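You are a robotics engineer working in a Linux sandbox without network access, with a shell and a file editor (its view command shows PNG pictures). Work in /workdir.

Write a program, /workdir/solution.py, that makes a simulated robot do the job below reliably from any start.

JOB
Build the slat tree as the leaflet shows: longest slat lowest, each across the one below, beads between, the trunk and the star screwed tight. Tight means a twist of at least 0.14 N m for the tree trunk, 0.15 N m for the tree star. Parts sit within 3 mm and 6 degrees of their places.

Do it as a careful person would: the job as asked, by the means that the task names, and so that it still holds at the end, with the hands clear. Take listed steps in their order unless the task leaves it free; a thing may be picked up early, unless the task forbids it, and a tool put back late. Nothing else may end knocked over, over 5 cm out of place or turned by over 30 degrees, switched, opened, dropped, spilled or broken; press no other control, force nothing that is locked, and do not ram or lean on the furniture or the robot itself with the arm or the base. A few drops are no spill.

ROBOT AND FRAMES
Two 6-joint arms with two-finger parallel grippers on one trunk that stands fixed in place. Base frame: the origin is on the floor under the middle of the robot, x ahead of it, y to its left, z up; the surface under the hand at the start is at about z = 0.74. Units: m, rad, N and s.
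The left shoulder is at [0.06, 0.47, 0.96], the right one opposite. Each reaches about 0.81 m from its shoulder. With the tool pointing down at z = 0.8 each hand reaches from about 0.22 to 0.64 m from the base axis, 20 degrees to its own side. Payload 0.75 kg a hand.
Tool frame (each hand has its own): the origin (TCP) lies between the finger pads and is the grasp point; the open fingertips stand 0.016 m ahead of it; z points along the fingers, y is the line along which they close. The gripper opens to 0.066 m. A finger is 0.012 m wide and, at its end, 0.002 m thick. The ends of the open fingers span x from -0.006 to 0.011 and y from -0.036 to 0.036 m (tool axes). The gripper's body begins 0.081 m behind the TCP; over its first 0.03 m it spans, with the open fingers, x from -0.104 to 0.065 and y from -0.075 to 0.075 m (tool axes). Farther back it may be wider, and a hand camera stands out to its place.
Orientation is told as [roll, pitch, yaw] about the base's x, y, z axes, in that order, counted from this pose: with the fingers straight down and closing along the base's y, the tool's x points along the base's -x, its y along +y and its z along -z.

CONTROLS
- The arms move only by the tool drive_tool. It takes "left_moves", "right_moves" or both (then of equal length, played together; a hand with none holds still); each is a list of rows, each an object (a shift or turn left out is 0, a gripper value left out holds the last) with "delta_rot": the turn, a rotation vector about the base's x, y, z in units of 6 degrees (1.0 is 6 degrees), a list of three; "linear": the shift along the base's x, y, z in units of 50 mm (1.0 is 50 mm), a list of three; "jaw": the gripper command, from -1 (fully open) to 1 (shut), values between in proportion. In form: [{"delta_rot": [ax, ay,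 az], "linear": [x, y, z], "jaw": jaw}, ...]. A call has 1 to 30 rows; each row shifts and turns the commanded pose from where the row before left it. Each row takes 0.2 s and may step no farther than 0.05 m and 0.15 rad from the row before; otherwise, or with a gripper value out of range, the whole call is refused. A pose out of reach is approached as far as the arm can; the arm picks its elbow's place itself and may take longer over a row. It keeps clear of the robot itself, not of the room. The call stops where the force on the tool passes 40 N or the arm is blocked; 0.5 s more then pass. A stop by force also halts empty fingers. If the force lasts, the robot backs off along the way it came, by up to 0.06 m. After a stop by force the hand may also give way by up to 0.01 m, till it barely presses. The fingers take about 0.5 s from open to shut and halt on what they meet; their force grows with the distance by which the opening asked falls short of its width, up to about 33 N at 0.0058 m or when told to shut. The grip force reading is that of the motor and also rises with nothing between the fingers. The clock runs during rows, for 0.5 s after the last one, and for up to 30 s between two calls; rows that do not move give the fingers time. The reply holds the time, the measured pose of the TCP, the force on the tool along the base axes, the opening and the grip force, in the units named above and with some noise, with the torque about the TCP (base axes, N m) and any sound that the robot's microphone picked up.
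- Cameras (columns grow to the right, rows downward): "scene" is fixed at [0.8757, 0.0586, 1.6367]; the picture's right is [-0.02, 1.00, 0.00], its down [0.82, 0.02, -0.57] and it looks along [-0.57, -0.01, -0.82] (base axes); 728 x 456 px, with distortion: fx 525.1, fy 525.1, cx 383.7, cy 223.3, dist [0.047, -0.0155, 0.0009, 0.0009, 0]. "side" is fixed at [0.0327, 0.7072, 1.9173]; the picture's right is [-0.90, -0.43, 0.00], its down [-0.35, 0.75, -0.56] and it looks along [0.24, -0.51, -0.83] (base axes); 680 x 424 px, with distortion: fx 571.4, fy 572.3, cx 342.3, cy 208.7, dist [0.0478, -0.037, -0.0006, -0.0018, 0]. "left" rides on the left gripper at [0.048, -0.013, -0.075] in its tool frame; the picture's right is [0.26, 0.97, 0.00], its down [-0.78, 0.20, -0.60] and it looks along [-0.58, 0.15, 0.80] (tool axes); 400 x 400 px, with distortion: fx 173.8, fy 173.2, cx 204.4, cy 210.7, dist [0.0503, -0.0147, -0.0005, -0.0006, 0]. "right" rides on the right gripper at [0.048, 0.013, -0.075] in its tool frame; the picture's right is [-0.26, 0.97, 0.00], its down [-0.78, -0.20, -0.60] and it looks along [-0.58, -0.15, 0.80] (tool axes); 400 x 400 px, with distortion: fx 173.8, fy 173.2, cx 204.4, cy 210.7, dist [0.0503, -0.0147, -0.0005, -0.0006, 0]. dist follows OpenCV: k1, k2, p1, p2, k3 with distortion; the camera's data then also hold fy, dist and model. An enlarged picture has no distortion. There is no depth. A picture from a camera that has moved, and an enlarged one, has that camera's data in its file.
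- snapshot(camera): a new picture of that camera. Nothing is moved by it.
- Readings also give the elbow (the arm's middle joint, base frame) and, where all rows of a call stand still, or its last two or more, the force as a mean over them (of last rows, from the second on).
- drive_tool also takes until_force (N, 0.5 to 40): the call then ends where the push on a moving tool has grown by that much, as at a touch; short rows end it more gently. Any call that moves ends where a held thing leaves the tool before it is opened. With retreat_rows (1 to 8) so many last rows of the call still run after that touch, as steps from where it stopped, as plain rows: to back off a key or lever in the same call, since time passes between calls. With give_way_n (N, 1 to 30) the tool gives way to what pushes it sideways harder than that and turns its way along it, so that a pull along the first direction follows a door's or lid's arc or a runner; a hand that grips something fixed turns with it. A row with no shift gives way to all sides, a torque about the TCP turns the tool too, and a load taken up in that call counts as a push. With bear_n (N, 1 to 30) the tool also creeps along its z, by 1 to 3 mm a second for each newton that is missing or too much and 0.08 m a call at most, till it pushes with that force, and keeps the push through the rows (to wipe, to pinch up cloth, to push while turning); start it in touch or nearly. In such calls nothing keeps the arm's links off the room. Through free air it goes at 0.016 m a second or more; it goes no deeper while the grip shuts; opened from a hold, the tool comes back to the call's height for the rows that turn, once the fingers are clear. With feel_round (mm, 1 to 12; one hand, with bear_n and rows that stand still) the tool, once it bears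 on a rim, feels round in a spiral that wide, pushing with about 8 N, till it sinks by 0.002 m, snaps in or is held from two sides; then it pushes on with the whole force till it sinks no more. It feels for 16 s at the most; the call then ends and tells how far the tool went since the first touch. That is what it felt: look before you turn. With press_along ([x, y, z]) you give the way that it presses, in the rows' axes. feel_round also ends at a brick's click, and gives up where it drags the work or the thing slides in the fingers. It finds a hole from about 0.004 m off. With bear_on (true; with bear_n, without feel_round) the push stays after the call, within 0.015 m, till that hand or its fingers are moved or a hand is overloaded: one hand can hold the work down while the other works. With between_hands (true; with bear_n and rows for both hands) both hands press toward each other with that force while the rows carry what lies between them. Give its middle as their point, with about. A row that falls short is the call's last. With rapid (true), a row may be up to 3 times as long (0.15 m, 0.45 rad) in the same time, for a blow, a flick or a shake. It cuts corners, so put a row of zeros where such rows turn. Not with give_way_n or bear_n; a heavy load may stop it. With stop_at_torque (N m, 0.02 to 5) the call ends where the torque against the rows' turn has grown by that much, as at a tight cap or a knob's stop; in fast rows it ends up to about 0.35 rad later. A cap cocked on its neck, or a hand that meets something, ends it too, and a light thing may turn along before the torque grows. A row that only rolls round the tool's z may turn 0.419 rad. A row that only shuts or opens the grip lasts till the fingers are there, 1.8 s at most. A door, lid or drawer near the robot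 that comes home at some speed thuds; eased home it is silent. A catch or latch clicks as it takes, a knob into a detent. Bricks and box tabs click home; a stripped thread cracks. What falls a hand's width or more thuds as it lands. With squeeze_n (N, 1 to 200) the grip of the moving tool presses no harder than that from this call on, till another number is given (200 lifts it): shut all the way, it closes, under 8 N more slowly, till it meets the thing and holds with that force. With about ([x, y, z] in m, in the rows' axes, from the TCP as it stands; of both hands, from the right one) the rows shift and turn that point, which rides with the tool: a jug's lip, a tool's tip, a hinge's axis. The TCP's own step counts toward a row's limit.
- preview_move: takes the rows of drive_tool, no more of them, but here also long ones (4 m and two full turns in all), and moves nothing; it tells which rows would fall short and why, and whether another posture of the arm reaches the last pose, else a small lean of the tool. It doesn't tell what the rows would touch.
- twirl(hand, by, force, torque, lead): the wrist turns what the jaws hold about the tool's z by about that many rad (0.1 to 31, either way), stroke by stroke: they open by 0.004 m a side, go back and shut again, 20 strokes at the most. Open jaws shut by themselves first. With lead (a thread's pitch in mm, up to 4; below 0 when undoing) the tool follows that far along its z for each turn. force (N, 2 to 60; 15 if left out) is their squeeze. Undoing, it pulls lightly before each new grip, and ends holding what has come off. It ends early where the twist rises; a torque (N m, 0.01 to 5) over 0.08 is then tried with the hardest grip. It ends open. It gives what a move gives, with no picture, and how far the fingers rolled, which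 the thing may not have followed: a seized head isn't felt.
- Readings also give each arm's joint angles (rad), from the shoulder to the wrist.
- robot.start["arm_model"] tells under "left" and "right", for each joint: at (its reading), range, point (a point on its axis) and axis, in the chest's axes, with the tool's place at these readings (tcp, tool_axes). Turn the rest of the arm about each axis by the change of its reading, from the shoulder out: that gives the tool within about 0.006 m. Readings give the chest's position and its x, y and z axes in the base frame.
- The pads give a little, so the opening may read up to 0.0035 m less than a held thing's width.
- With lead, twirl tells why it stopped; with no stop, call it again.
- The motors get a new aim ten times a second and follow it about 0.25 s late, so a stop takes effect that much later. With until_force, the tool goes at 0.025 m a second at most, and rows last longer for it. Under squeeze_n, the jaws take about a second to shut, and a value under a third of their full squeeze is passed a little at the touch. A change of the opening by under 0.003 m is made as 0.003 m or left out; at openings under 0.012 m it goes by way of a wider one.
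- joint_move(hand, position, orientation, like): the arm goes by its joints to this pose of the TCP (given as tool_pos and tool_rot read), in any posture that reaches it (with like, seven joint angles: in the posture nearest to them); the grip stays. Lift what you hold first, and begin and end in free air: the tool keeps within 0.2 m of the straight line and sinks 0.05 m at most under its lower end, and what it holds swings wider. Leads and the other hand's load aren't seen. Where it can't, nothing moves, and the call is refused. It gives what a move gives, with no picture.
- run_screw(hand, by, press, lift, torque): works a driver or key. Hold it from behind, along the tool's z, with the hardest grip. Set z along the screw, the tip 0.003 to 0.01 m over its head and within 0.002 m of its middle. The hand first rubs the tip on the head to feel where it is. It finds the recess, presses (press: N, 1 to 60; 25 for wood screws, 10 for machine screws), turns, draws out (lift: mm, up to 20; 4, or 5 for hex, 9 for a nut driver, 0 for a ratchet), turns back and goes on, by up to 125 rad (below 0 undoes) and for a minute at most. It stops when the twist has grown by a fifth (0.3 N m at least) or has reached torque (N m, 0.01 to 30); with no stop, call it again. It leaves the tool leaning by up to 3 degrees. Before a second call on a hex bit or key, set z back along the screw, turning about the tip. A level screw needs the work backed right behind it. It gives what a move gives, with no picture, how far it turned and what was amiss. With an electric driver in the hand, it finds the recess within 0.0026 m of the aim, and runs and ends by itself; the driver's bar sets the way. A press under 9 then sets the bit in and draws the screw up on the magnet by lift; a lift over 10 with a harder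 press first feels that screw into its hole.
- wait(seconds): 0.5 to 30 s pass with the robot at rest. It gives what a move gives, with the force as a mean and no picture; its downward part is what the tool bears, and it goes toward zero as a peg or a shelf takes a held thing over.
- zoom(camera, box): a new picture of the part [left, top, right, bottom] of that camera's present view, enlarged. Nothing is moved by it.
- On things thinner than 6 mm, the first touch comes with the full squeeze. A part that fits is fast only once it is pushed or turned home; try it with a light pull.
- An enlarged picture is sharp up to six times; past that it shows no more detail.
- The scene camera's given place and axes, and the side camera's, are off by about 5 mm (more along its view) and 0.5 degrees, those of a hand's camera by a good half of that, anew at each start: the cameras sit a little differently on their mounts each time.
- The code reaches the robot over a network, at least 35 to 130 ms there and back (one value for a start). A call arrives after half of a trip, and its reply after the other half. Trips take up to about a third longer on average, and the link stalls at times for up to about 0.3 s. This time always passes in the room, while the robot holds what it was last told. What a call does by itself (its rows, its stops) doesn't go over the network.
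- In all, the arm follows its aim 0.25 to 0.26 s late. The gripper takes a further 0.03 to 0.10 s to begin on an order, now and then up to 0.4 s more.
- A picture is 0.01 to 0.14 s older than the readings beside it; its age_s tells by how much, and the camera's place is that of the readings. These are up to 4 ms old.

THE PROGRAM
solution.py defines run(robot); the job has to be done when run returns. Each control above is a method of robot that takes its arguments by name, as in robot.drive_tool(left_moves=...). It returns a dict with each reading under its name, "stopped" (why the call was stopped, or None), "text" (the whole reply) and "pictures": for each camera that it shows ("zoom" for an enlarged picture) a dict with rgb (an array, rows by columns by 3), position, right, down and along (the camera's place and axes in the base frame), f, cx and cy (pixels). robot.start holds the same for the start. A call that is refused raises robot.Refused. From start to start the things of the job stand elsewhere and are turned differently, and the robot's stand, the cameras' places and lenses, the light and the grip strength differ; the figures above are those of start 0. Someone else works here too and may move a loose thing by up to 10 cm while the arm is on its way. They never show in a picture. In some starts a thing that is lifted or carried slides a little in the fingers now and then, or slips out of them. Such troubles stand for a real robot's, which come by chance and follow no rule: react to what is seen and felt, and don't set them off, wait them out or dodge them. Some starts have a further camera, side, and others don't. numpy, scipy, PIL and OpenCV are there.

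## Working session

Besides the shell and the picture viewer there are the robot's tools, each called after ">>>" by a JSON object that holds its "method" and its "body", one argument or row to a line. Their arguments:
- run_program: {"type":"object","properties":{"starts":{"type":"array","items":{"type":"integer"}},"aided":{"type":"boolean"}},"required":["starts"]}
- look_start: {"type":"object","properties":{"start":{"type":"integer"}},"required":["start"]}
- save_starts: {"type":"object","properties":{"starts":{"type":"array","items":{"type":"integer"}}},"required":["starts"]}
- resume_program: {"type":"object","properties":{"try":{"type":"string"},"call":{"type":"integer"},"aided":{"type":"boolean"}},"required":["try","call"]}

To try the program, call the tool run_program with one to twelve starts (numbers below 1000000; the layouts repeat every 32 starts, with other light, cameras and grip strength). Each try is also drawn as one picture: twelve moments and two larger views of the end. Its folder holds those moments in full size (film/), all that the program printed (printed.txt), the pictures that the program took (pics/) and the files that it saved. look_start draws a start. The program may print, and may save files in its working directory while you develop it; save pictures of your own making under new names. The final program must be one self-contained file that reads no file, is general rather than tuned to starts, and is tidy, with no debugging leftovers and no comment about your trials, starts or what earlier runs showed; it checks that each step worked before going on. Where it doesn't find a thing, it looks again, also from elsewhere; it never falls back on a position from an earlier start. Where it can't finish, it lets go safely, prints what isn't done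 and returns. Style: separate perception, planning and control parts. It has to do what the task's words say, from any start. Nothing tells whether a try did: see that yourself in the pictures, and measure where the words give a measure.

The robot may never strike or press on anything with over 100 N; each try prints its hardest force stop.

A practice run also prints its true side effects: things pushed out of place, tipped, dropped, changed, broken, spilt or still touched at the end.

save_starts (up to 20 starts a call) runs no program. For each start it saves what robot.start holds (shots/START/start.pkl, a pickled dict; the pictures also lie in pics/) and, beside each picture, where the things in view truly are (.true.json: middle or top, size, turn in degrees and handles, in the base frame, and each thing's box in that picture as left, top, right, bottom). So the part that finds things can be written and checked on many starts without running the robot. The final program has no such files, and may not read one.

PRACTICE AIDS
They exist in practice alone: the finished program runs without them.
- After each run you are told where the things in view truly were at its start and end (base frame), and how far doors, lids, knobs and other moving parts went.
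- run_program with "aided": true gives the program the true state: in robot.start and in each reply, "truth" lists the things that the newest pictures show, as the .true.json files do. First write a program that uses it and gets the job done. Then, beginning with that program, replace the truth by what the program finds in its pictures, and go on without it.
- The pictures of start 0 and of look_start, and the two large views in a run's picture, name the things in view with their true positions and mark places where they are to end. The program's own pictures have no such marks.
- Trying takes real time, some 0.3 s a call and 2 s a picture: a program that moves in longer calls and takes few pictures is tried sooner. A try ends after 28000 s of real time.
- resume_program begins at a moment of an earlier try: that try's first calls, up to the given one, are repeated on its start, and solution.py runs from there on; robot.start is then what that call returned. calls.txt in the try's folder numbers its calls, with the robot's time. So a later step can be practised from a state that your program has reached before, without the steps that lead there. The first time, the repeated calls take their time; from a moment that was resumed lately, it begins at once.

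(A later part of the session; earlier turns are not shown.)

>>> {"method": "run_program", "body": {
  "starts": [248,252,253,254,255,256,257,258,259,260,261,262],
  "aided": true
}}

```text
start 248: the program ran to its end; ended at 1514 s after 969 calls; force stops 0; side effects: none; picture: runs/046_start248/film.png
truly, at the start (base frame, m): cast stone base middle [0.479, 0.034, 0.758], turned -13.0 degrees; tree slat middle [0.464, 0.31, 0.745], turned -82.0 degrees; barrel bead middle [0.504, -0.13, 0.747], turned 64.0 degrees; tree slat middle [0.629, 0.26, 0.745], turned -94.0 degrees; barrel bead middle [0.397, -0.063, 0.747], turned 47.0 degrees; tree slat middle [0.33, 0.324, 0.745], turned -84.0 degrees; barrel bead middle [0.48, -0.176, 0.747], turned -150.0 degrees; tree slat middle [0.573, 0.279, 0.745], turned -98.0 degrees; barrel bead middle [0.399, -0.138, 0.747], turned -176.0 degrees; tree slat middle [0.396, 0.259, 0.745], turned -98.0 degrees; barrel bead middle [0.383, -0.213, 0.747], turned -67.0 degrees; tree slat middle [0.521, 0.289, 0.745], turned -94.0 degrees; tree trunk middle [0.608, -0.063, 0.838], turned 174.0 degrees; tree star middle [0.599, -0.142, 0.781], turned -96.0 degrees; ring quarter middle [0.376, -0.335, 0.749], turned -92.0 degrees; trunk holder middle [0.603, -0.102, 0.748], turned -96.0 degrees
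truly, at the end (base frame, m): cast stone base middle [0.338, -0.056, 0.758], turned -41.0 degrees; tree slat middle [0.338, -0.056, 0.805], turned 144.0 degrees; barrel bead middle [0.338, -0.055, 0.869], turned 63.0 degrees; tree slat middle [0.337, -0.056, 0.831], turned -125.0 degrees; barrel bead middle [0.338, -0.055, 0.921], turned 6.0 degrees; tree slat middle [0.337, -0.055, 0.856], turned 145.0 degrees; barrel bead middle [0.338, -0.055, 0.895], turned -127.0 degrees; tree slat middle [0.338, -0.055, 0.882], turned -125.0 degrees; barrel bead middle [0.338, -0.056, 0.818], turned -170.0 degrees; tree slat middle [0.338, -0.055, 0.908], turned 144.0 degrees; barrel bead middle [0.338, -0.055, 0.844], turned -94.0 degrees; tree slat middle [0.338, -0.055, 0.934], turned 56.0 degrees; tree trunk middle [0.338, -0.056, 0.858], turned -175.0 degrees; tree star middle [0.338, -0.056, 0.973], turned -20.0 degrees; ring quarter middle [0.376, -0.335, 0.749], turned -92.0 degrees; ring quarter middle [0.481, -0.336, 0.749], turned -88.0 degrees
The tree is built.
calls 969 sim 1511 real 2451 cpu 132

start 252: the program ran to its end; ended at 1321 s after 839 calls; force stops 0; side effects: none; picture: runs/046_start252/film.png
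truly, at the start (base frame, m): cast stone base middle [0.399, -0.025, 0.758], turned -31.0 degrees; tree slat middle [0.412, 0.169, 0.745], turned -86.0 degrees; barrel bead middle [0.435, -0.173, 0.747], turned 180.0 degrees; tree slat middle [0.582, 0.07, 0.745], turned -90.0 degrees; barrel bead middle [0.305, -0.187, 0.747], turned 179.0 degrees; tree slat middle [0.282, 0.046, 0.745], turned -95.0 degrees; barrel bead middle [0.347, -0.23, 0.747], turned 148.0 degrees; tree slat middle [0.528, 0.121, 0.745], turned -101.0 degrees; barrel bead middle [0.425, -0.308, 0.747], turned -168.0 degrees; tree slat middle [0.36, 0.167, 0.745], turned -85.0 degrees; barrel bead middle [0.287, -0.334, 0.747], turned -19.0 degrees; tree slat middle [0.475, 0.143, 0.745], turned -96.0 degrees; tree trunk middle [0.495, -0.207, 0.838], turned 178.0 degrees; tree star middle [0.491, -0.287, 0.781], turned -92.0 degrees; trunk holder middle [0.493, -0.247, 0.748], turned -92.0 degrees; ring quarter middle [0.431, -0.485, 0.749], turned -88.0 degrees
truly, at the end (base frame, m): cast stone base middle [0.345, -0.041, 0.758], turned -31.0 degrees; tree slat middle [0.345, -0.041, 0.805], turned 138.0 degrees; barrel bead middle [0.344, -0.04, 0.844], turned 154.0 degrees; tree slat middle [0.344, -0.041, 0.831], turned -133.0 degrees; barrel bead middle [0.345, -0.041, 0.818], turned -146.0 degrees; tree slat middle [0.344, -0.04, 0.857], turned 138.0 degrees; barrel bead middle [0.344, -0.041, 0.869], turned 155.0 degrees; tree slat middle [0.344, -0.04, 0.882], turned -132.0 degrees; barrel bead middle [0.344, -0.04, 0.895], turned -112.0 degrees; tree slat middle [0.344, -0.04, 0.908], turned 137.0 degrees; barrel bead middle [0.344, -0.04, 0.921], turned 94.0 degrees;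 tree slat middle [0.344, -0.04, 0.934], turned -131.0 degrees; tree trunk middle [0.345, -0.041, 0.858], turned -32.0 degrees; tree star middle [0.345, -0.041, 0.973], turned -12.0 degrees; trunk holder middle [0.493, -0.247, 0.748], turned -92.0 degrees; ring quarter middle [0.326, -0.485, 0.749], turned -92.0 degrees
To thread slat 3: the right hand has no free way
The tree is built.
calls 839 sim 1318 real 2170 cpu 107

start 253: the program ran to its end; ended at 1519 s after 923 calls; force stops 0; side effects: none; picture: runs/046_start253/film.png
truly, at the start (base frame, m): cast stone base middle [0.438, 0.048, 0.758], turned 113.0 degrees; tree slat middle [0.405, 0.229, 0.745], turned -92.0 degrees; barrel bead middle [0.461, -0.084, 0.747], turned -48.0 degrees; tree slat middle [0.589, 0.28, 0.745], turned -90.0 degrees; barrel bead middle [0.313, -0.107, 0.747], turned -179.0 degrees; tree slat middle [0.295, 0.158, 0.745], turned -109.0 degrees; barrel bead middle [0.354, -0.125, 0.747], turned 164.0 degrees; tree slat middle [0.597, 0.12, 0.745], turned -90.0 degrees; barrel bead middle [0.363, -0.205, 0.747], turned -179.0 degrees; tree slat middle [0.359, 0.281, 0.745], turned -93.0 degrees; barrel bead middle [0.283, -0.153, 0.747], turned 83.0 degrees; tree slat middle [0.473, 0.316, 0.745], turned -52.0 degrees; tree trunk middle [0.539, -0.088, 0.838], turned -157.0 degrees; tree star middle [0.57, -0.162, 0.781], turned -67.0 degrees; trunk holder middle [0.555, -0.125, 0.748], turned -67.0 degrees; ring quarter middle [0.326, -0.385, 0.749], turned -92.0 degrees
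truly, at the end (base frame, m): cast stone base middle [0.327, -0.026, 0.758], turned 94.0 degrees; tree slat middle [0.327, -0.027, 0.805], turned -130.0 degrees; barrel bead middle [0.327, -0.026, 0.869], turned -9.0 degrees; tree slat middle [0.328, -0.027, 0.831], turned -38.0 degrees; barrel bead middle [0.327, -0.026, 0.921], turned 148.0 degrees; tree slat middle [0.327, -0.027, 0.856], turned -128.0 degrees; barrel bead middle [0.328, -0.027, 0.818], turned -174.0 degrees; tree slat middle [0.327, -0.027, 0.882], turned -39.0 degrees; barrel bead middle [0.327, -0.026, 0.895], turned -176.0 degrees; tree slat middle [0.327, -0.026, 0.908], turned 50.0 degrees; barrel bead middle [0.327, -0.027, 0.844], turned 51.0 degrees; tree slat middle [0.327, -0.026, 0.934], turned 141.0 degrees; tree trunk middle [0.327, -0.026, 0.858], turned -134.0 degrees; tree star middle [0.327, -0.026, 0.973], turned 134.0 degrees; ring quarter middle [0.326, -0.385, 0.749], turned -92.0 degrees; ring quarter middle [0.431, -0.385, 0.749], turned -88.0 degrees
The tree is built.
calls 923 sim 1512 real 2665 cpu 130

start 254: the program ran to its end; ended at 1368 s after 880 calls; force stops 0; side effects: none; picture: runs/046_start254/film.png
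truly, at the start (base frame, m): cast stone base middle [0.373, -0.107, 0.758], turned 61.0 degrees; tree slat middle [0.359, 0.145, 0.745], turned -87.0 degrees; barrel bead middle [0.231, -0.136, 0.747], turned 36.0 degrees; tree slat middle [0.546, 0.086, 0.745], turned -82.0 degrees; barrel bead middle [0.474, -0.138, 0.747], turned -162.0 degrees; tree slat middle [0.242, 0.152, 0.745], turned 112.0 degrees; barrel bead middle [0.272, -0.148, 0.747], turned 180.0 degrees; tree slat middle [0.471, 0.189, 0.745], turned -95.0 degrees; barrel bead middle [0.36, -0.217, 0.747], turned -159.0 degrees; tree slat middle [0.308, 0.188, 0.745], turned -90.0 degrees; barrel bead middle [0.296, -0.356, 0.747], turned -178.0 degrees; tree slat middle [0.405, 0.177, 0.745], turned -91.0 degrees; tree trunk middle [0.483, -0.267, 0.838], turned 178.0 degrees; tree star middle [0.48, -0.347, 0.781], turned -92.0 degrees; trunk holder middle [0.482, -0.307, 0.748], turned -92.0 degrees; ring quarter middle [0.381, -0.485, 0.749], turned -88.0 degrees
truly, at the end (base frame, m): cast stone base middle [0.335, -0.042, 0.758], turned 57.0 degrees; tree slat middle [0.335, -0.042, 0.805], turned 138.0 degrees; barrel bead middle [0.335, -0.042, 0.844], turned 38.0 degrees; tree slat middle [0.335, -0.042, 0.831], turned -132.0 degrees; barrel bead middle [0.335, -0.042, 0.869], turned -149.0 degrees; tree slat middle [0.335, -0.042, 0.857], turned 137.0 degrees; barrel bead middle [0.335, -0.042, 0.818], turned -149.0 degrees; tree slat middle [0.335, -0.042, 0.882], turned -131.0 degrees; barrel bead middle [0.335, -0.042, 0.895], turned -151.0 degrees; tree slat middle [0.335, -0.042, 0.908], turned 137.0 degrees; barrel bead middle [0.335, -0.042, 0.921], turned 108.0 degrees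; tree slat middle [0.335, -0.042, 0.934], turned 49.0 degrees; tree trunk middle [0.335, -0.042, 0.858], turned -24.0 degrees; tree star middle [0.335, -0.042, 0.973], turned -18.0 degrees; trunk holder middle [0.481, -0.307, 0.748], turned -92.0 degrees; ring quarter middle [0.276, -0.485, 0.749], turned -92.0 degrees
The tree is built.
calls 880 sim 1366 real 2312 cpu 119

start 255: the program ran to its end; ended at 1538 s after 938 calls; force stops 0; side effects: none; picture: runs/046_start255/film.png
truly, at the start (base frame, m): cast stone base middle [0.565, 0.026, 0.758], turned -152.0 degrees; tree slat middle [0.519, 0.272, 0.745], turned -84.0 degrees; barrel bead middle [0.41, 0.034, 0.747], turned 159.0 degrees; tree slat middle [0.696, 0.229, 0.745], turned -76.0 degrees; barrel bead middle [0.533, -0.141, 0.747], turned 177.0 degrees; tree slat middle [0.383, 0.231, 0.745], turned -87.0 degrees; barrel bead middle [0.507, -0.092, 0.747], turned -171.0 degrees; tree slat middle [0.621, 0.273, 0.745], turned -92.0 degrees; barrel bead middle [0.517, -0.23, 0.747], turned -146.0 degrees; tree slat middle [0.459, 0.247, 0.745], turned -92.0 degrees; barrel bead middle [0.474, -0.24, 0.747], turned 178.0 degrees; tree slat middle [0.574, 0.282, 0.745], turned -94.0 degrees; tree trunk middle [0.642, -0.115, 0.838], turned 179.0 degrees; tree star middle [0.641, -0.195, 0.781], turned -91.0 degrees
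truly, at the end (base frame, m): cast stone base middle [0.397, -0.09, 0.758], turned -176.0 degrees; tree slat middle [0.396, -0.09, 0.805], turned -110.0 degrees; barrel bead middle [0.397, -0.091, 0.844], turned -135.0 degrees; tree slat middle [0.397, -0.091, 0.831], turned -19.0 degrees; barrel bead middle [0.397, -0.091, 0.869], turned 156.0 degrees; tree slat middle [0.397, -0.091, 0.857], turned 71.0 degrees; barrel bead middle [0.397, -0.091, 0.818], turned -132.0 degrees; tree slat middle [0.397, -0.091, 0.882], turned -20.0 degrees; barrel bead middle [0.396, -0.091, 0.921], turned -135.0 degrees; tree slat middle [0.396, -0.091, 0.908], turned 69.0 degrees; barrel bead middle [0.396, -0.091, 0.895], turned -168.0 degrees; tree slat middle [0.397, -0.09, 0.934], turned -19.0 degrees; tree trunk middle [0.397, -0.09, 0.858], turned -141.0 degrees; tree star middle [0.397, -0.09, 0.973], turned -32.0 degrees; ring quarter middle [0.426, -0.385, 0.749], turned -92.0 degrees; ring quarter middle [0.531, -0.385, 0.749], turned -88.0 degrees
The tree is built.
calls 938 sim 1534 real 2402 cpu 129

start 256: the program ran to its end; ended at 1316 s after 867 calls; force stops 0; side effects: none; picture: runs/046_start256/film.png
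truly, at the start (base frame, m): cast stone base middle [0.321, 0.051, 0.758], turned -18.0 degrees; tree slat middle [0.409, 0.259, 0.745], turned -92.0 degrees; barrel bead middle [0.447, 0.05, 0.747], turned 112.0 degrees; tree slat middle [0.595, 0.255, 0.745], turned -97.0 degrees; barrel bead middle [0.337, -0.078, 0.747], turned 45.0 degrees; tree slat middle [0.293, 0.213, 0.745], turned -88.0 degrees; barrel bead middle [0.305, -0.151, 0.747], turned 150.0 degrees; tree slat middle [0.53, 0.166, 0.745], turned -81.0 degrees; barrel bead middle [0.438, -0.247, 0.747], turned -175.0 degrees; tree slat middle [0.357, 0.183, 0.745], turned -94.0 degrees; barrel bead middle [0.396, -0.268, 0.747], turned -148.0 degrees; tree slat middle [0.469, 0.27, 0.745], turned -71.0 degrees; tree trunk middle [0.514, -0.091, 0.838], turned 170.0 degrees; tree star middle [0.5, -0.17, 0.781], turned -100.0 degrees; trunk holder middle [0.507, -0.131, 0.748], turned -100.0 degrees; ring quarter middle [0.326, -0.385, 0.749], turned -92.0 degrees
truly, at the end (base frame, m): cast stone base middle [0.339, -0.038, 0.758], turned -18.0 degrees; tree slat middle [0.339, -0.038, 0.805], turned 143.0 degrees; barrel bead middle [0.339, -0.038, 0.844], turned 113.0 degrees; tree slat middle [0.339, -0.038, 0.831], turned -127.0 degrees; barrel bead middle [0.339, -0.038, 0.921], turned 49.0 degrees; tree slat middle [0.339, -0.038, 0.857], turned 144.0 degrees; barrel bead middle [0.339, -0.038, 0.818], turned -166.0 degrees; tree slat middle [0.339, -0.038, 0.882], turned -126.0 degrees; barrel bead middle [0.339, -0.038, 0.869], turned -142.0 degrees; tree slat middle [0.339, -0.038, 0.908], turned 142.0 degrees; barrel bead middle [0.339, -0.038, 0.895], turned -135.0 degrees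; tree slat middle [0.339, -0.038, 0.934], turned 54.0 degrees; tree trunk middle [0.339, -0.038, 0.858], turned -174.0 degrees; tree star middle [0.339, -0.038, 0.973], turned -17.0 degrees; ring quarter middle [0.326, -0.385, 0.749], turned -92.0 degrees; ring quarter middle [0.431, -0.385, 0.749], turned -88.0 degrees
The tree is built.
calls 867 sim 1313 real 2213 cpu 110

start 257: the program ran to its end; ended at 1474 s after 953 calls; force stops 0; side effects: none; picture: runs/046_start257/film.png
truly, at the start (base frame, m): cast stone base middle [0.48, -0.001, 0.758], turned -13.0 degrees; tree slat middle [0.366, 0.242, 0.745], turned -88.0 degrees; barrel bead middle [0.322, -0.067, 0.747], turned -98.0 degrees; tree slat middle [0.535, 0.252, 0.745], turned -98.0 degrees; barrel bead middle [0.389, -0.077, 0.747], turned 170.0 degrees; tree slat middle [0.258, 0.13, 0.745], turned -90.0 degrees; barrel bead middle [0.428, -0.242, 0.747], turned -169.0 degrees; tree slat middle [0.466, 0.242, 0.745], turned -88.0 degrees; barrel bead middle [0.332, -0.129, 0.747], turned -171.0 degrees; tree slat middle [0.289, 0.291, 0.745], turned -61.0 degrees; barrel bead middle [0.353, -0.201, 0.747], turned -115.0 degrees; tree slat middle [0.413, 0.223, 0.745], turned -98.0 degrees; tree trunk middle [0.501, -0.162, 0.838], turned -175.0 degrees; tree star middle [0.507, -0.241, 0.781], turned -85.0 degrees; trunk holder middle [0.504, -0.201, 0.748], turned -85.0 degrees; ring quarter middle [0.276, -0.385, 0.749], turned -92.0 degrees
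truly, at the end (base frame, m): cast stone base middle [0.319, -0.029, 0.758], turned -48.0 degrees; tree slat middle [0.319, -0.028, 0.805], turned 142.0 degrees; barrel bead middle [0.319, -0.028, 0.895], turned 154.0 degrees; tree slat middle [0.32, -0.028, 0.831], turned 52.0 degrees; barrel bead middle [0.319, -0.028, 0.921], turned -175.0 degrees; tree slat middle [0.319, -0.028, 0.857], turned 141.0 degrees; barrel bead middle [0.319, -0.028, 0.869], turned -142.0 degrees; tree slat middle [0.319, -0.028, 0.882], turned 51.0 degrees; barrel bead middle [0.319, -0.028, 0.818], turned -150.0 degrees; tree slat middle [0.319, -0.028, 0.908], turned 142.0 degrees; barrel bead middle [0.319, -0.028, 0.844], turned -109.0 degrees; tree slat middle [0.319, -0.028, 0.934], turned 54.0 degrees; tree trunk middle [0.319, -0.029, 0.858], turned -110.0 degrees; tree star middle [0.319, -0.029, 0.973], turned -21.0 degrees; ring quarter middle [0.276, -0.385, 0.749], turned -92.0 degrees; ring quarter middle [0.381, -0.385, 0.749], turned -88.0 degrees
To put the trunk on the base: the base is not where it was
The tree is built.
calls 953 sim 1472 real 2392 cpu 130

start 258: the program ran to its end; ended at 959 s after 617 calls; force stops 1, the hardest at 40 N; side effects: none; picture: runs/046_start258/film.png
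truly, at the start (base frame, m): cast stone base middle [0.414, -0.03, 0.758], turned -77.0 degrees; tree slat middle [0.31, 0.209, 0.745], turned -91.0 degrees; barrel bead middle [0.221, -0.105, 0.747], turned 161.0 degrees; tree slat middle [0.51, 0.198, 0.745], turned -87.0 degrees; barrel bead middle [0.274, -0.142, 0.747], turned -155.0 degrees; tree slat middle [0.19, 0.157, 0.745], turned -92.0 degrees; barrel bead middle [0.373, -0.269, 0.747], turned 34.0 degrees; tree slat middle [0.421, 0.24, 0.745], turned -96.0 degrees; barrel bead middle [0.33, -0.148, 0.747], turned -151.0 degrees; tree slat middle [0.238, 0.198, 0.745], turned -85.0 degrees; barrel bead middle [0.242, -0.227, 0.747], turned -97.0 degrees; tree slat middle [0.398, 0.106, 0.745], turned -120.0 degrees; tree trunk middle [0.446, -0.194, 0.838], turned -160.0 degrees; tree star middle [0.474, -0.269, 0.781], turned -70.0 degrees; leaflet middle [0.654, 0.085, 0.873], turned -87.0 degrees; trunk holder middle [0.46, -0.232, 0.748], turned -70.0 degrees
truly, at the end (base frame, m): cast stone base middle [0.337, -0.038, 0.758], turned -66.0 degrees; tree slat middle [0.336, -0.037, 0.805], turned 151.0 degrees; barrel bead middle [0.269, -0.183, 0.747], turned -142.0 degrees; tree slat middle [0.336, -0.037, 0.83], turned -118.0 degrees; barrel bead middle [0.336, -0.037, 0.843], turned -170.0 degrees; tree slat middle [0.234, 0.155, 0.745], turned -91.0 degrees; barrel bead middle [0.373, -0.269, 0.747], turned 34.0 degrees; tree slat middle [0.421, 0.24, 0.745], turned -96.0 degrees; barrel bead middle [0.337, -0.038, 0.818], turned -158.0 degrees; tree slat middle [0.332, 0.214, 0.745], turned -60.0 degrees; barrel bead middle [0.242, -0.227, 0.747], turned -97.0 degrees; tree slat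 middle [0.398, 0.106, 0.745], turned -120.0 degrees; tree trunk middle [0.337, -0.038, 0.858], turned 0.0 degrees; tree star middle [0.474, -0.269, 0.781], turned -69.0 degrees; ring quarter middle [0.226, -0.435, 0.749], turned -92.0 degrees; ring quarter middle [0.331, -0.435, 0.749], turned -88.0 degrees
To thread slat 3: the left hand was stopped: stopped in row 3 (left hand): the force on the tool passed its limit at 40 N (the readings are from after the stop); the commanded pose is now the measured one
To thread slat 3: no slat is to be seen
To thread slat 3: no slat is to be seen
To thread slat 3: no slat is to be seen
To thread slat 3: no slat is to be seen
To thread slat 3: no slat is to be seen
To thread slat 3: no slat is to be seen
Not done: thread slat 3; set slat 3 across; thread bead 3; thread slat 4; set slat 4 across; thread bead 4; thread slat 5; set slat 5 across; thread bead 5; thread slat 6; set slat 6 across; check the slats; put the star on; screw the star tight; check the tree
calls 617 sim 958 real 996 cpu 104

start 259: the program ran to its end; ended at 1357 s after 881 calls; force stops 0; side effects: none; picture: runs/046_start259/film.png
truly, at the start (base frame, m): cast stone base middle [0.437, 0.06, 0.758], turned -148.0 degrees; tree slat middle [0.413, 0.256, 0.745], turned -92.0 degrees; barrel bead middle [0.406, -0.038, 0.747], turned -168.0 degrees; tree slat middle [0.595, 0.14, 0.745], turned -104.0 degrees; barrel bead middle [0.29, -0.062, 0.747], turned 147.0 degrees; tree slat middle [0.278, 0.199, 0.745], turned -100.0 degrees; barrel bead middle [0.467, -0.058, 0.747], turned 175.0 degrees; tree slat middle [0.53, 0.25, 0.745], turned -91.0 degrees; barrel bead middle [0.426, -0.112, 0.747], turned 146.0 degrees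; tree slat middle [0.339, 0.256, 0.745], turned -87.0 degrees; barrel bead middle [0.46, -0.241, 0.747], turned -53.0 degrees; tree slat middle [0.472, 0.247, 0.745], turned -59.0 degrees; tree trunk middle [0.556, -0.157, 0.838], turned 178.0 degrees; tree star middle [0.553, -0.237, 0.781], turned -92.0 degrees; trunk holder middle [0.554, -0.197, 0.748], turned -92.0 degrees; ring quarter middle [0.326, -0.385, 0.749], turned -92.0 degrees
truly, at the end (base frame, m): cast stone base middle [0.316, -0.033, 0.758], turned -176.0 degrees; tree slat middle [0.316, -0.033, 0.805], turned 141.0 degrees; barrel bead middle [0.316, -0.033, 0.921], turned 163.0 degrees; tree slat middle [0.316, -0.033, 0.831], turned -129.0 degrees; barrel bead middle [0.316, -0.033, 0.895], turned 168.0 degrees; tree slat middle [0.316, -0.033, 0.856], turned 141.0 degrees; barrel bead middle [0.316, -0.033, 0.844], turned 173.0 degrees; tree slat middle [0.316, -0.033, 0.882], turned 51.0 degrees; barrel bead middle [0.316, -0.033, 0.818], turned -171.0 degrees; tree slat middle [0.316, -0.033, 0.908], turned 139.0 degrees; barrel bead middle [0.316, -0.033, 0.869], turned -47.0 degrees; tree slat middle [0.316, -0.033, 0.934], turned 51.0 degrees; tree trunk middle [0.316, -0.033, 0.858], turned -167.0 degrees; tree star middle [0.316, -0.033, 0.973], turned -31.0 degrees; ring quarter middle [0.326, -0.385, 0.749], turned -92.0 degrees; ring quarter middle [0.431, -0.385, 0.749], turned -88.0 degrees
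The tree is built.
calls 881 sim 1354 real 2099 cpu 104

start 260: the program ran to its end; ended at 1490 s after 907 calls; force stops 0; side effects: none; picture: runs/046_start260/film.png
truly, at the start (base frame, m): cast stone base middle [0.308, -0.024, 0.758], turned -102.0 degrees; tree slat middle [0.408, 0.215, 0.745], turned -88.0 degrees; barrel bead middle [0.398, -0.036, 0.747], turned 55.0 degrees; tree slat middle [0.575, 0.282, 0.745], turned -88.0 degrees; barrel bead middle [0.443, -0.066, 0.747], turned 44.0 degrees; tree slat middle [0.285, 0.181, 0.745], turned -94.0 degrees; barrel bead middle [0.428, -0.111, 0.747], turned 146.0 degrees; tree slat middle [0.532, 0.273, 0.745], turned -91.0 degrees; barrel bead middle [0.395, -0.223, 0.747], turned -170.0 degrees; tree slat middle [0.337, 0.202, 0.745], turned -91.0 degrees; barrel bead middle [0.408, -0.164, 0.747], turned -161.0 degrees; tree slat middle [0.453, 0.259, 0.745], turned -91.0 degrees; tree trunk middle [0.519, -0.098, 0.838], turned -157.0 degrees; tree star middle [0.55, -0.171, 0.781], turned -67.0 degrees; trunk holder middle [0.534, -0.134, 0.748], turned -67.0 degrees; ring quarter middle [0.326, -0.385, 0.749], turned -92.0 degrees
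truly, at the end (base frame, m): cast stone base middle [0.333, -0.045, 0.758], turned -95.0 degrees; tree slat middle [0.333, -0.045, 0.805], turned 130.0 degrees; barrel bead middle [0.333, -0.044, 0.921], turned -9.0 degrees; tree slat middle [0.333, -0.045, 0.831], turned -140.0 degrees; barrel bead middle [0.332, -0.045, 0.818], turned 63.0 degrees; tree slat middle [0.333, -0.045, 0.857], turned 130.0 degrees; barrel bead middle [0.333, -0.045, 0.844], turned 165.0 degrees; tree slat middle [0.333, -0.045, 0.882], turned -140.0 degrees; barrel bead middle [0.332, -0.045, 0.895], turned -160.0 degrees; tree slat middle [0.333, -0.044, 0.908], turned 129.0 degrees; barrel bead middle [0.333, -0.045, 0.869], turned -172.0 degrees; tree slat middle [0.333, -0.044, 0.934], turned 41.0 degrees; tree trunk middle [0.333, -0.045, 0.858], turned -106.0 degrees; tree star middle [0.333, -0.045, 0.973], turned 139.0 degrees; ring quarter middle [0.326, -0.385, 0.749], turned -92.0 degrees; ring quarter middle [0.431, -0.385, 0.749], turned -88.0 degrees
To put the trunk on the base: the base is not where it was
The tree is built.
calls 907 sim 1486 real 2393 cpu 126

start 261: the program ran to its end; ended at 1490 s after 916 calls; force stops 0; side effects: none; picture: runs/046_start261/film.png
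truly, at the start (base frame, m): cast stone base middle [0.391, 0.109, 0.758], turned 140.0 degrees; tree slat middle [0.369, 0.332, 0.745], turned -94.0 degrees; barrel bead middle [0.271, 0.012, 0.747], turned 168.0 degrees; tree slat middle [0.526, 0.356, 0.745], turned -86.0 degrees; barrel bead middle [0.395, -0.025, 0.747], turned -154.0 degrees; tree slat middle [0.253, 0.225, 0.745], turned -85.0 degrees; barrel bead middle [0.3, -0.066, 0.747], turned 156.0 degrees; tree slat middle [0.47, 0.363, 0.745], turned -86.0 degrees; barrel bead middle [0.334, -0.005, 0.747], turned -21.0 degrees; tree slat middle [0.311, 0.305, 0.745], turned -97.0 degrees; barrel bead middle [0.242, -0.097, 0.747], turned -148.0 degrees; tree slat middle [0.434, 0.233, 0.745], turned -115.0 degrees; tree trunk middle [0.493, -0.059, 0.838], turned 168.0 degrees; tree star middle [0.476, -0.138, 0.781], turned -102.0 degrees; trunk holder middle [0.484, -0.098, 0.748], turned -102.0 degrees; ring quarter middle [0.381, -0.285, 0.749], turned -88.0 degrees
truly, at the end (base frame, m): cast stone base middle [0.339, -0.082, 0.758], turned 122.0 degrees; tree slat middle [0.339, -0.082, 0.805], turned 155.0 degrees; barrel bead middle [0.34, -0.082, 0.818], turned 173.0 degrees; tree slat middle [0.339, -0.082, 0.831], turned 65.0 degrees; barrel bead middle [0.339, -0.082, 0.895], turned 179.0 degrees; tree slat middle [0.34, -0.082, 0.857], turned 154.0 degrees; barrel bead middle [0.34, -0.083, 0.869], turned 156.0 degrees; tree slat middle [0.339, -0.082, 0.882], turned -115.0 degrees; barrel bead middle [0.34, -0.082, 0.844], turned -3.0 degrees; tree slat middle [0.339, -0.082, 0.908], turned 154.0 degrees; barrel bead middle [0.339, -0.082, 0.921], turned 36.0 degrees; tree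 slat middle [0.339, -0.082, 0.934], turned 65.0 degrees; tree trunk middle [0.339, -0.082, 0.858], turned 179.0 degrees; tree star middle [0.339, -0.082, 0.973], turned -14.0 degrees; ring quarter middle [0.488, -0.482, 0.749], turned -67.0 degrees; ring quarter middle [0.381, -0.285, 0.749], turned -88.0 degrees
The tree is built.
calls 916 sim 1487 real 2277 cpu 116

start 262: the program ran to its end; ended at 1494 s after 945 calls; force stops 0; side effects: none; picture: runs/046_start262/film.png
truly, at the start (base frame, m): cast stone base middle [0.409, 0.044, 0.758], turned -100.0 degrees; tree slat middle [0.369, 0.256, 0.745], turned -94.0 degrees; barrel bead middle [0.28, 0.02, 0.747], turned 147.0 degrees; tree slat middle [0.526, 0.269, 0.745], turned -92.0 degrees; barrel bead middle [0.384, -0.11, 0.747], turned 178.0 degrees; tree slat middle [0.228, 0.24, 0.745], turned -92.0 degrees; barrel bead middle [0.281, -0.128, 0.747], turned -151.0 degrees; tree slat middle [0.475, 0.239, 0.745], turned -90.0 degrees; barrel bead middle [0.365, -0.223, 0.747], turned 150.0 degrees; tree slat middle [0.294, 0.149, 0.745], turned -103.0 degrees; barrel bead middle [0.354, -0.267, 0.747], turned 144.0 degrees; tree slat middle [0.424, 0.257, 0.745], turned -81.0 degrees; tree trunk middle [0.442, -0.125, 0.838], turned -177.0 degrees; tree star middle [0.446, -0.205, 0.781], turned -87.0 degrees; trunk holder middle [0.444, -0.165, 0.748], turned -87.0 degrees; leaflet middle [0.712, 0.01, 0.873], turned -103.0 degrees
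truly, at the end (base frame, m): cast stone base middle [0.338, -0.04, 0.758], turned -116.0 degrees; tree slat middle [0.338, -0.04, 0.805], turned 137.0 degrees; barrel bead middle [0.338, -0.04, 0.921], turned -78.0 degrees; tree slat middle [0.339, -0.039, 0.831], turned 48.0 degrees; barrel bead middle [0.338, -0.04, 0.895], turned 75.0 degrees; tree slat middle [0.338, -0.04, 0.857], turned -42.0 degrees; barrel bead middle [0.339, -0.039, 0.818], turned -81.0 degrees; tree slat middle [0.338, -0.04, 0.882], turned 47.0 degrees; barrel bead middle [0.338, -0.04, 0.844], turned 115.0 degrees; tree slat middle [0.338, -0.04, 0.908], turned 136.0 degrees; barrel bead middle [0.338, -0.04, 0.869], turned 164.0 degrees; tree slat middle [0.338, -0.04, 0.934], turned 47.0 degrees; tree trunk middle [0.338, -0.04, 0.858], turned -11.0 degrees; tree star middle [0.338, -0.04, 0.973], turned -29.0 degrees; ring quarter middle [0.276, -0.385, 0.749], turned -92.0 degrees; ring quarter middle [0.381, -0.385, 0.749], turned -88.0 degrees
The tree is built.
calls 945 sim 1492 real 2388 cpu 130
```

```bash
cd /workdir; rm -rf runs/046_*/pics; grep -n "add_layer\|SETBACK\|!!\|draw\|put_aside\|recover" runs/046_start258/trace.txt | cut -c1-200 | head -50
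```

```text
27:  41    75   put_aside right
158: 221   354  add_layer
189: 263   426  add_layer
220: 308   488  add_layer
252: 351   552  add_layer
285: 393   611  add_layer
297: 406   631   put_aside left
303: 419   652   draw G(left slat140 lean-43 off0 c0.00)
312: 434   679    !! stopped in row 3 (left hand): the force on the tool passed its limit at 40 N (the readings are from after the stop); the commanded pose is now the measured one []
313: 434   679    SETBACK the left hand was stopped: stopped in row 3 (left hand): the force on the tool passed its limit at 40 N (the readings are from after the stop); the commanded pose is now the 
314: 434   679  recover 1
329: 449   688  add_layer
337: 467   734   SETBACK no slat is to be seen
338: 467   734  recover 2
353: 479   734  add_layer
361: 497   777   SETBACK no slat is to be seen
362: 497   777  recover 3
377: 509   777  add_layer
385: 527   822   SETBACK no slat is to be seen
386: 527   822  recover 4
401: 539   822  add_layer
409: 557   868   SETBACK no slat is to be seen
410: 557   868  recover 5
425: 569   868  add_layer
433: 587   913   SETBACK no slat is to be seen
434: 587   913  recover 6
449: 599   913  add_layer
457: 617   958   SETBACK no slat is to be seen
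```

```bash
cd /workdir; sed -n 285,353p runs/046_start258/trace.txt | cut -c1-250; grep -n "def draw" -A32 src/54_skills.py; cat dev/many.py
```

```text
 393   611  add_layer
 394   617   pick G(left slat90 lean0 off0 c1.15)
 397   620    . le 0.7mm 0.2deg ho9 ba9 sl9 sl9 sl9 be9 be9 tr9 0.3s
 399   623    . le 0.4mm 0.1deg ho9 ba9 sl9 sl9 sl9 be8 be8 tr9 0.4s
 403   629    holds (True, 0.0236)
 405   631    . le 0.1mm 0.1deg ba9 sl7 sl7 sl9 sl9 be8 be8 tr9 0.3s
 406   631    . lez 0.0mm 0.0deg SL4 sl9? 0.2s
 406   631      again le sl9!(51)
 406   631      REFIT slat90 1.1mm 5.1deg
 406   631      again le sl9!(60)
 406   631      again le sl9!(59)
 406   631    = ('gap 23.2', 'in hand', '[0.2 0.5 2.2]', '[-4.9 -1.3 -0.1]')
 406   631   put_aside left
 406   631    set_down left
 407   631     . scz 0.3mm 0.0deg ba8 sl9 sl9 sl9 sl9 sl9 sl9 be9 be8 tr9 0.3s
 410   638     . le 0.1mm 0.0deg sl9 sl9 sl9 0.2s
 414   644     press left [-0.  -0.  -4.4] lag [-0.8  0.4 -3. ] z 740.0
 418   648     . le 0.4mm 0.1deg ho9 sl9 sl9 sl9 sl9? sl9 0.2s
 419   652   draw G(left slat140 lean-43 off0 c0.00)
 422   658    . le 0.3mm 0.1deg sl9 0.2s
 424   660    . le 0.2mm 0.0deg sl8 0.1s
 428   667    press left [-0. -0. -6.] lag [ 0.8 -0.2 -3. ] z 762.7
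 429   670    press left [15.  0.  0.] lag [ 6.  -0.9 -1.2] z 760.9
 430   671    press left [-0.   0.  -4.8] lag [ 6.  -0.9 -5.9] z 760.8
 431   674    press left [15.  0.  0.] lag [12.7  2.8 -5.6] z 760.5
 432   676    press left [15.  0.  0.] lag [10.4  3.6 -6.6] z 761.5
 433   678    press left [15.  0.  0.] lag [12.2  4.2 -6.3] z 761.2
 434   679    !! stopped in row 3 (left hand): the force on the tool passed its limit at 40 N (the readings are from after the stop); the commanded pose is now the measured one []
 434   679    SETBACK the left hand was stopped: stopped in row 3 (left hand): the force on the tool passed its limit at 40 N (the readings are from after the stop); the commanded pose is now the measured one
 434   679  recover 1
 435   681   look_again
 437   688    locate_tree
 439   688     . scz 0.1mm 0.0deg ho9 ba8 sl9 sl9 sl9 sl9 SL0 sl9 be9 be9 be9 be9 tr9 0.6s
 439   688     . siz 0.1mm 0.0deg ho9 ba9 sl9 sl8 sl8 sl9 be9 be9 st9 tr9 0.5s
 439   688     . scz 0.0mm 0.0deg ho9 ba8 sl9 sl9 sl9 sl9 SL0 sl9 be9 be9 be9 be9 tr9 0.5s
 439   688     . siz 0.0mm 0.0deg ho9 ba9 sl9 sl8 sl8 sl9 be9 be9 st9 tr9 0.5s
 439   688    inspect_top
 445   688    . sc 0.1mm 0.0deg ho9 ba8 sl8 sl9 sl9? sl9? SL0 sl9 be9 be9 be9 be9 st9 tr9 0.5s
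 445   688    . si 0.0mm 0.0deg ho9 ba9 sl6 sl8? sl8? sl9 be9 be9 be9 be9 st8 tr8 0.2s
 446   688    . scz 0.0mm 0.0deg ho9 ba8 sl9 sl9 sl9 be9 be9 be9 be9 be9 st8 tr8 0.2s
 447   688    . scz 0.1mm 0.0deg ba8 sl9 sl9 sl9 sl9 SL0 sl9 be9 be9 be9 tr9 0.5s
 448   688    . scz 0.0mm 0.0deg ho9 ba8 sl9 sl9 sl9 be9 be9 be9 be9 st8 tr8 0.3s
 449   688    . scz 0.0mm 0.0deg ba7 sl9 sl9 sl9 sl9 sl9 be9 be9 tr9 0.2s
 449   688    = holder(3,4) base(3,4) slat65(3,2) slat165(3,3) slat115(3,2) slat90(3,4) slat190(3,4) bead(3,4) bead(3,4) bead(3,4) bead(3,4) bead(3,4) star(3,4) trunk(3,4)
 449   688  add_layer
 452   702   . le 0.1mm 0.0deg sl9 sl9 sl9 0.1s
 454   706   . le 0.1mm 0.1deg sl9 sl9 sl9 0.1s
 456   709   . le 0.2mm 0.1deg ho9 ba9 sl9 sl9 sl9 sl9 sl9 0.2s
 458   713   . le 0.4mm 0.1deg ba9 sl9 sl9 sl9 sl9 be9 be9 be9 tr9 0.6s
 462   724   . ri 0.3mm 0.2deg ho9 sl9 be9 be9 be9 0.2s
 464   727   . ri 0.2mm 0.2deg ho9 ba9 be9 be9 st9 0.1s
 466   730   . ri 0.3mm 0.2deg ho9 ba8 sl9 sl9 be9 be9 st9 0.3s
 467   734   SETBACK no slat is to be seen
 467   734  recover 2
 467   734   look_again
 467   734    locate_tree
 469   734     . scz 0.0mm 0.0deg ho9 ba8 sl9 sl9 sl9 sl9 sl9 be9 be9 be9 be9 tr9 0.3s
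 469   734     . siz 0.1mm 0.0deg ho9 ba9 sl9 sl9 SL5 sl9 be9 be9 st9 tr9 0.6s
 469   734     . scz 0.0mm 0.0deg ho9 ba8 sl9 sl9 sl9 sl9 sl9 be9 be9 be9 be9 tr8 0.2s
 469   734     . siz 0.0mm 0.0deg ho9 ba9 sl9 sl9 SL5 sl9 be9 be9 st9 tr9 0.7s
 469   734    inspect_top
 475   734    . sc 0.0mm 0.0deg ho9 ba8 sl8 sl9 sl9? sl9? sl9 be9 be9 be9 be9 st9 tr9 0.3s
 475   734    . si 0.0mm 0.0deg ho9 ba9 sl6 sl8? sl7? sl9 be9 be9 be9 be9 st8 tr8 0.2s
 476   734    . scz 0.0mm 0.0deg ho9 ba8 sl9 sl9 sl9 be9 be9 be9 be9 be9 st7 tr8 0.2s
 477   734    . scz 0.1mm 0.0deg ba8 sl9 sl9 sl9 sl9 sl9 be9 be9 be9 tr9 0.2s
 478   734    . scz 0.0mm 0.0deg ho9 ba8 sl9 sl9 sl9 be9 be9 be9 be9 st8 tr8 0.2s
 479   734    . scz 0.0mm 0.0deg ba7 sl9 sl9 sl9 sl9 sl9 be9 be9 tr9 0.2s
 479   734    = holder(3,4) base(3,4) slat65(3,2) slat165(3,4) slat115(3,2) slat90(3,4) slat190(3,4) bead(3,4) bead(3,4) bead(3,4) bead(3,4) bead(3,4) star(3,4) trunk(3,4)
 479   734  add_layer
89:    def draw(self, rake):
90-        hand, thing = rake.hand, rake.thing
91-        self.approach(rake)
92-        for _ in range(5):
93-            if hand.miss(rake.pose(), (0, 0, FINGERTIP))[2] < 6 * MM:       # else it has slid off
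94-                hand.bear(6 * MM)
95-            hand.press(Rake.WAY / 5)
96-        thing.local = shifted(thing.local, Rake.WAY)
97-        self.world.loosen(thing, spread(8, 8))
98-        hand.way_out = [shifted(hand.pose(), 45 * MM * UP)]
99-        hand.leave()
100-
101-    def carry_over(self, hand, target, aside=np.zeros(3)):
102-        """Brings a load over a target. Gives the tool's pose for each height, and the depth to be had."""
103-        load = hand.load()
104-        _, yaw, depth = self.planner.lowering(hand, load, load.local, target, hand.arm.read)
105-        if yaw is None:
106-            raise Setback(f'the {load.kind} cannot be brought down as it is held')
107-
108-        def goal(rise):
109-            return target.pose(yaw, rise) @ inverse(load.local)
110-
111-        pose = shifted(goal(HOVER), goal(0)[:3, :3] @ aside * (1, 1, 0))
112-        if Space(self.scene, Body.of(hand)).cost([goal(HOVER), pose]) == np.inf:
113-            pose = goal(HOVER)
114-        self.make_way(Body.of(hand), [pose, goal(0), goal(-depth)], target.point())
115-        self.travel(hand, pose)
116-        self.world.loosen(load, SLID / 6)
117-        hand.way_out, hand.opening = [goal(HOVER)], np.clip(hand.gap + 15 * MM, HOLDS[load.kind][0], FULL_GAP)
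118-        return goal, depth
119-
120-    def set_down(self, hand, target):
121-        load = hand.load()
from lib import *
from show import recon
import os
ims=[];L=[]
for spec in sys.argv[2:]:
    run,_,ns=spec.partition(':');D=load(run)
    for e in D['log']:
        if e['kind']=='pic' and str(e['n']) in ns.split(','):
            if 'things' in e and not os.environ.get('RAW'):
                W,v=recon(D,e)
                for h in W.hands: h.body_balls=lambda q:np.zeros((1,4));h.arm=type('A',(),{'read':None})
                ims.append(overlay(W,v))
            else: ims.append(e['pic']['rgb'])
            L.append('%s %d %s %s'%(run,e['n'],e['cam'][:2],e['tag']))
sheet(ims,cols=int(sys.argv[1]),size=int(os.environ.get('S',350)),labels=L)
```

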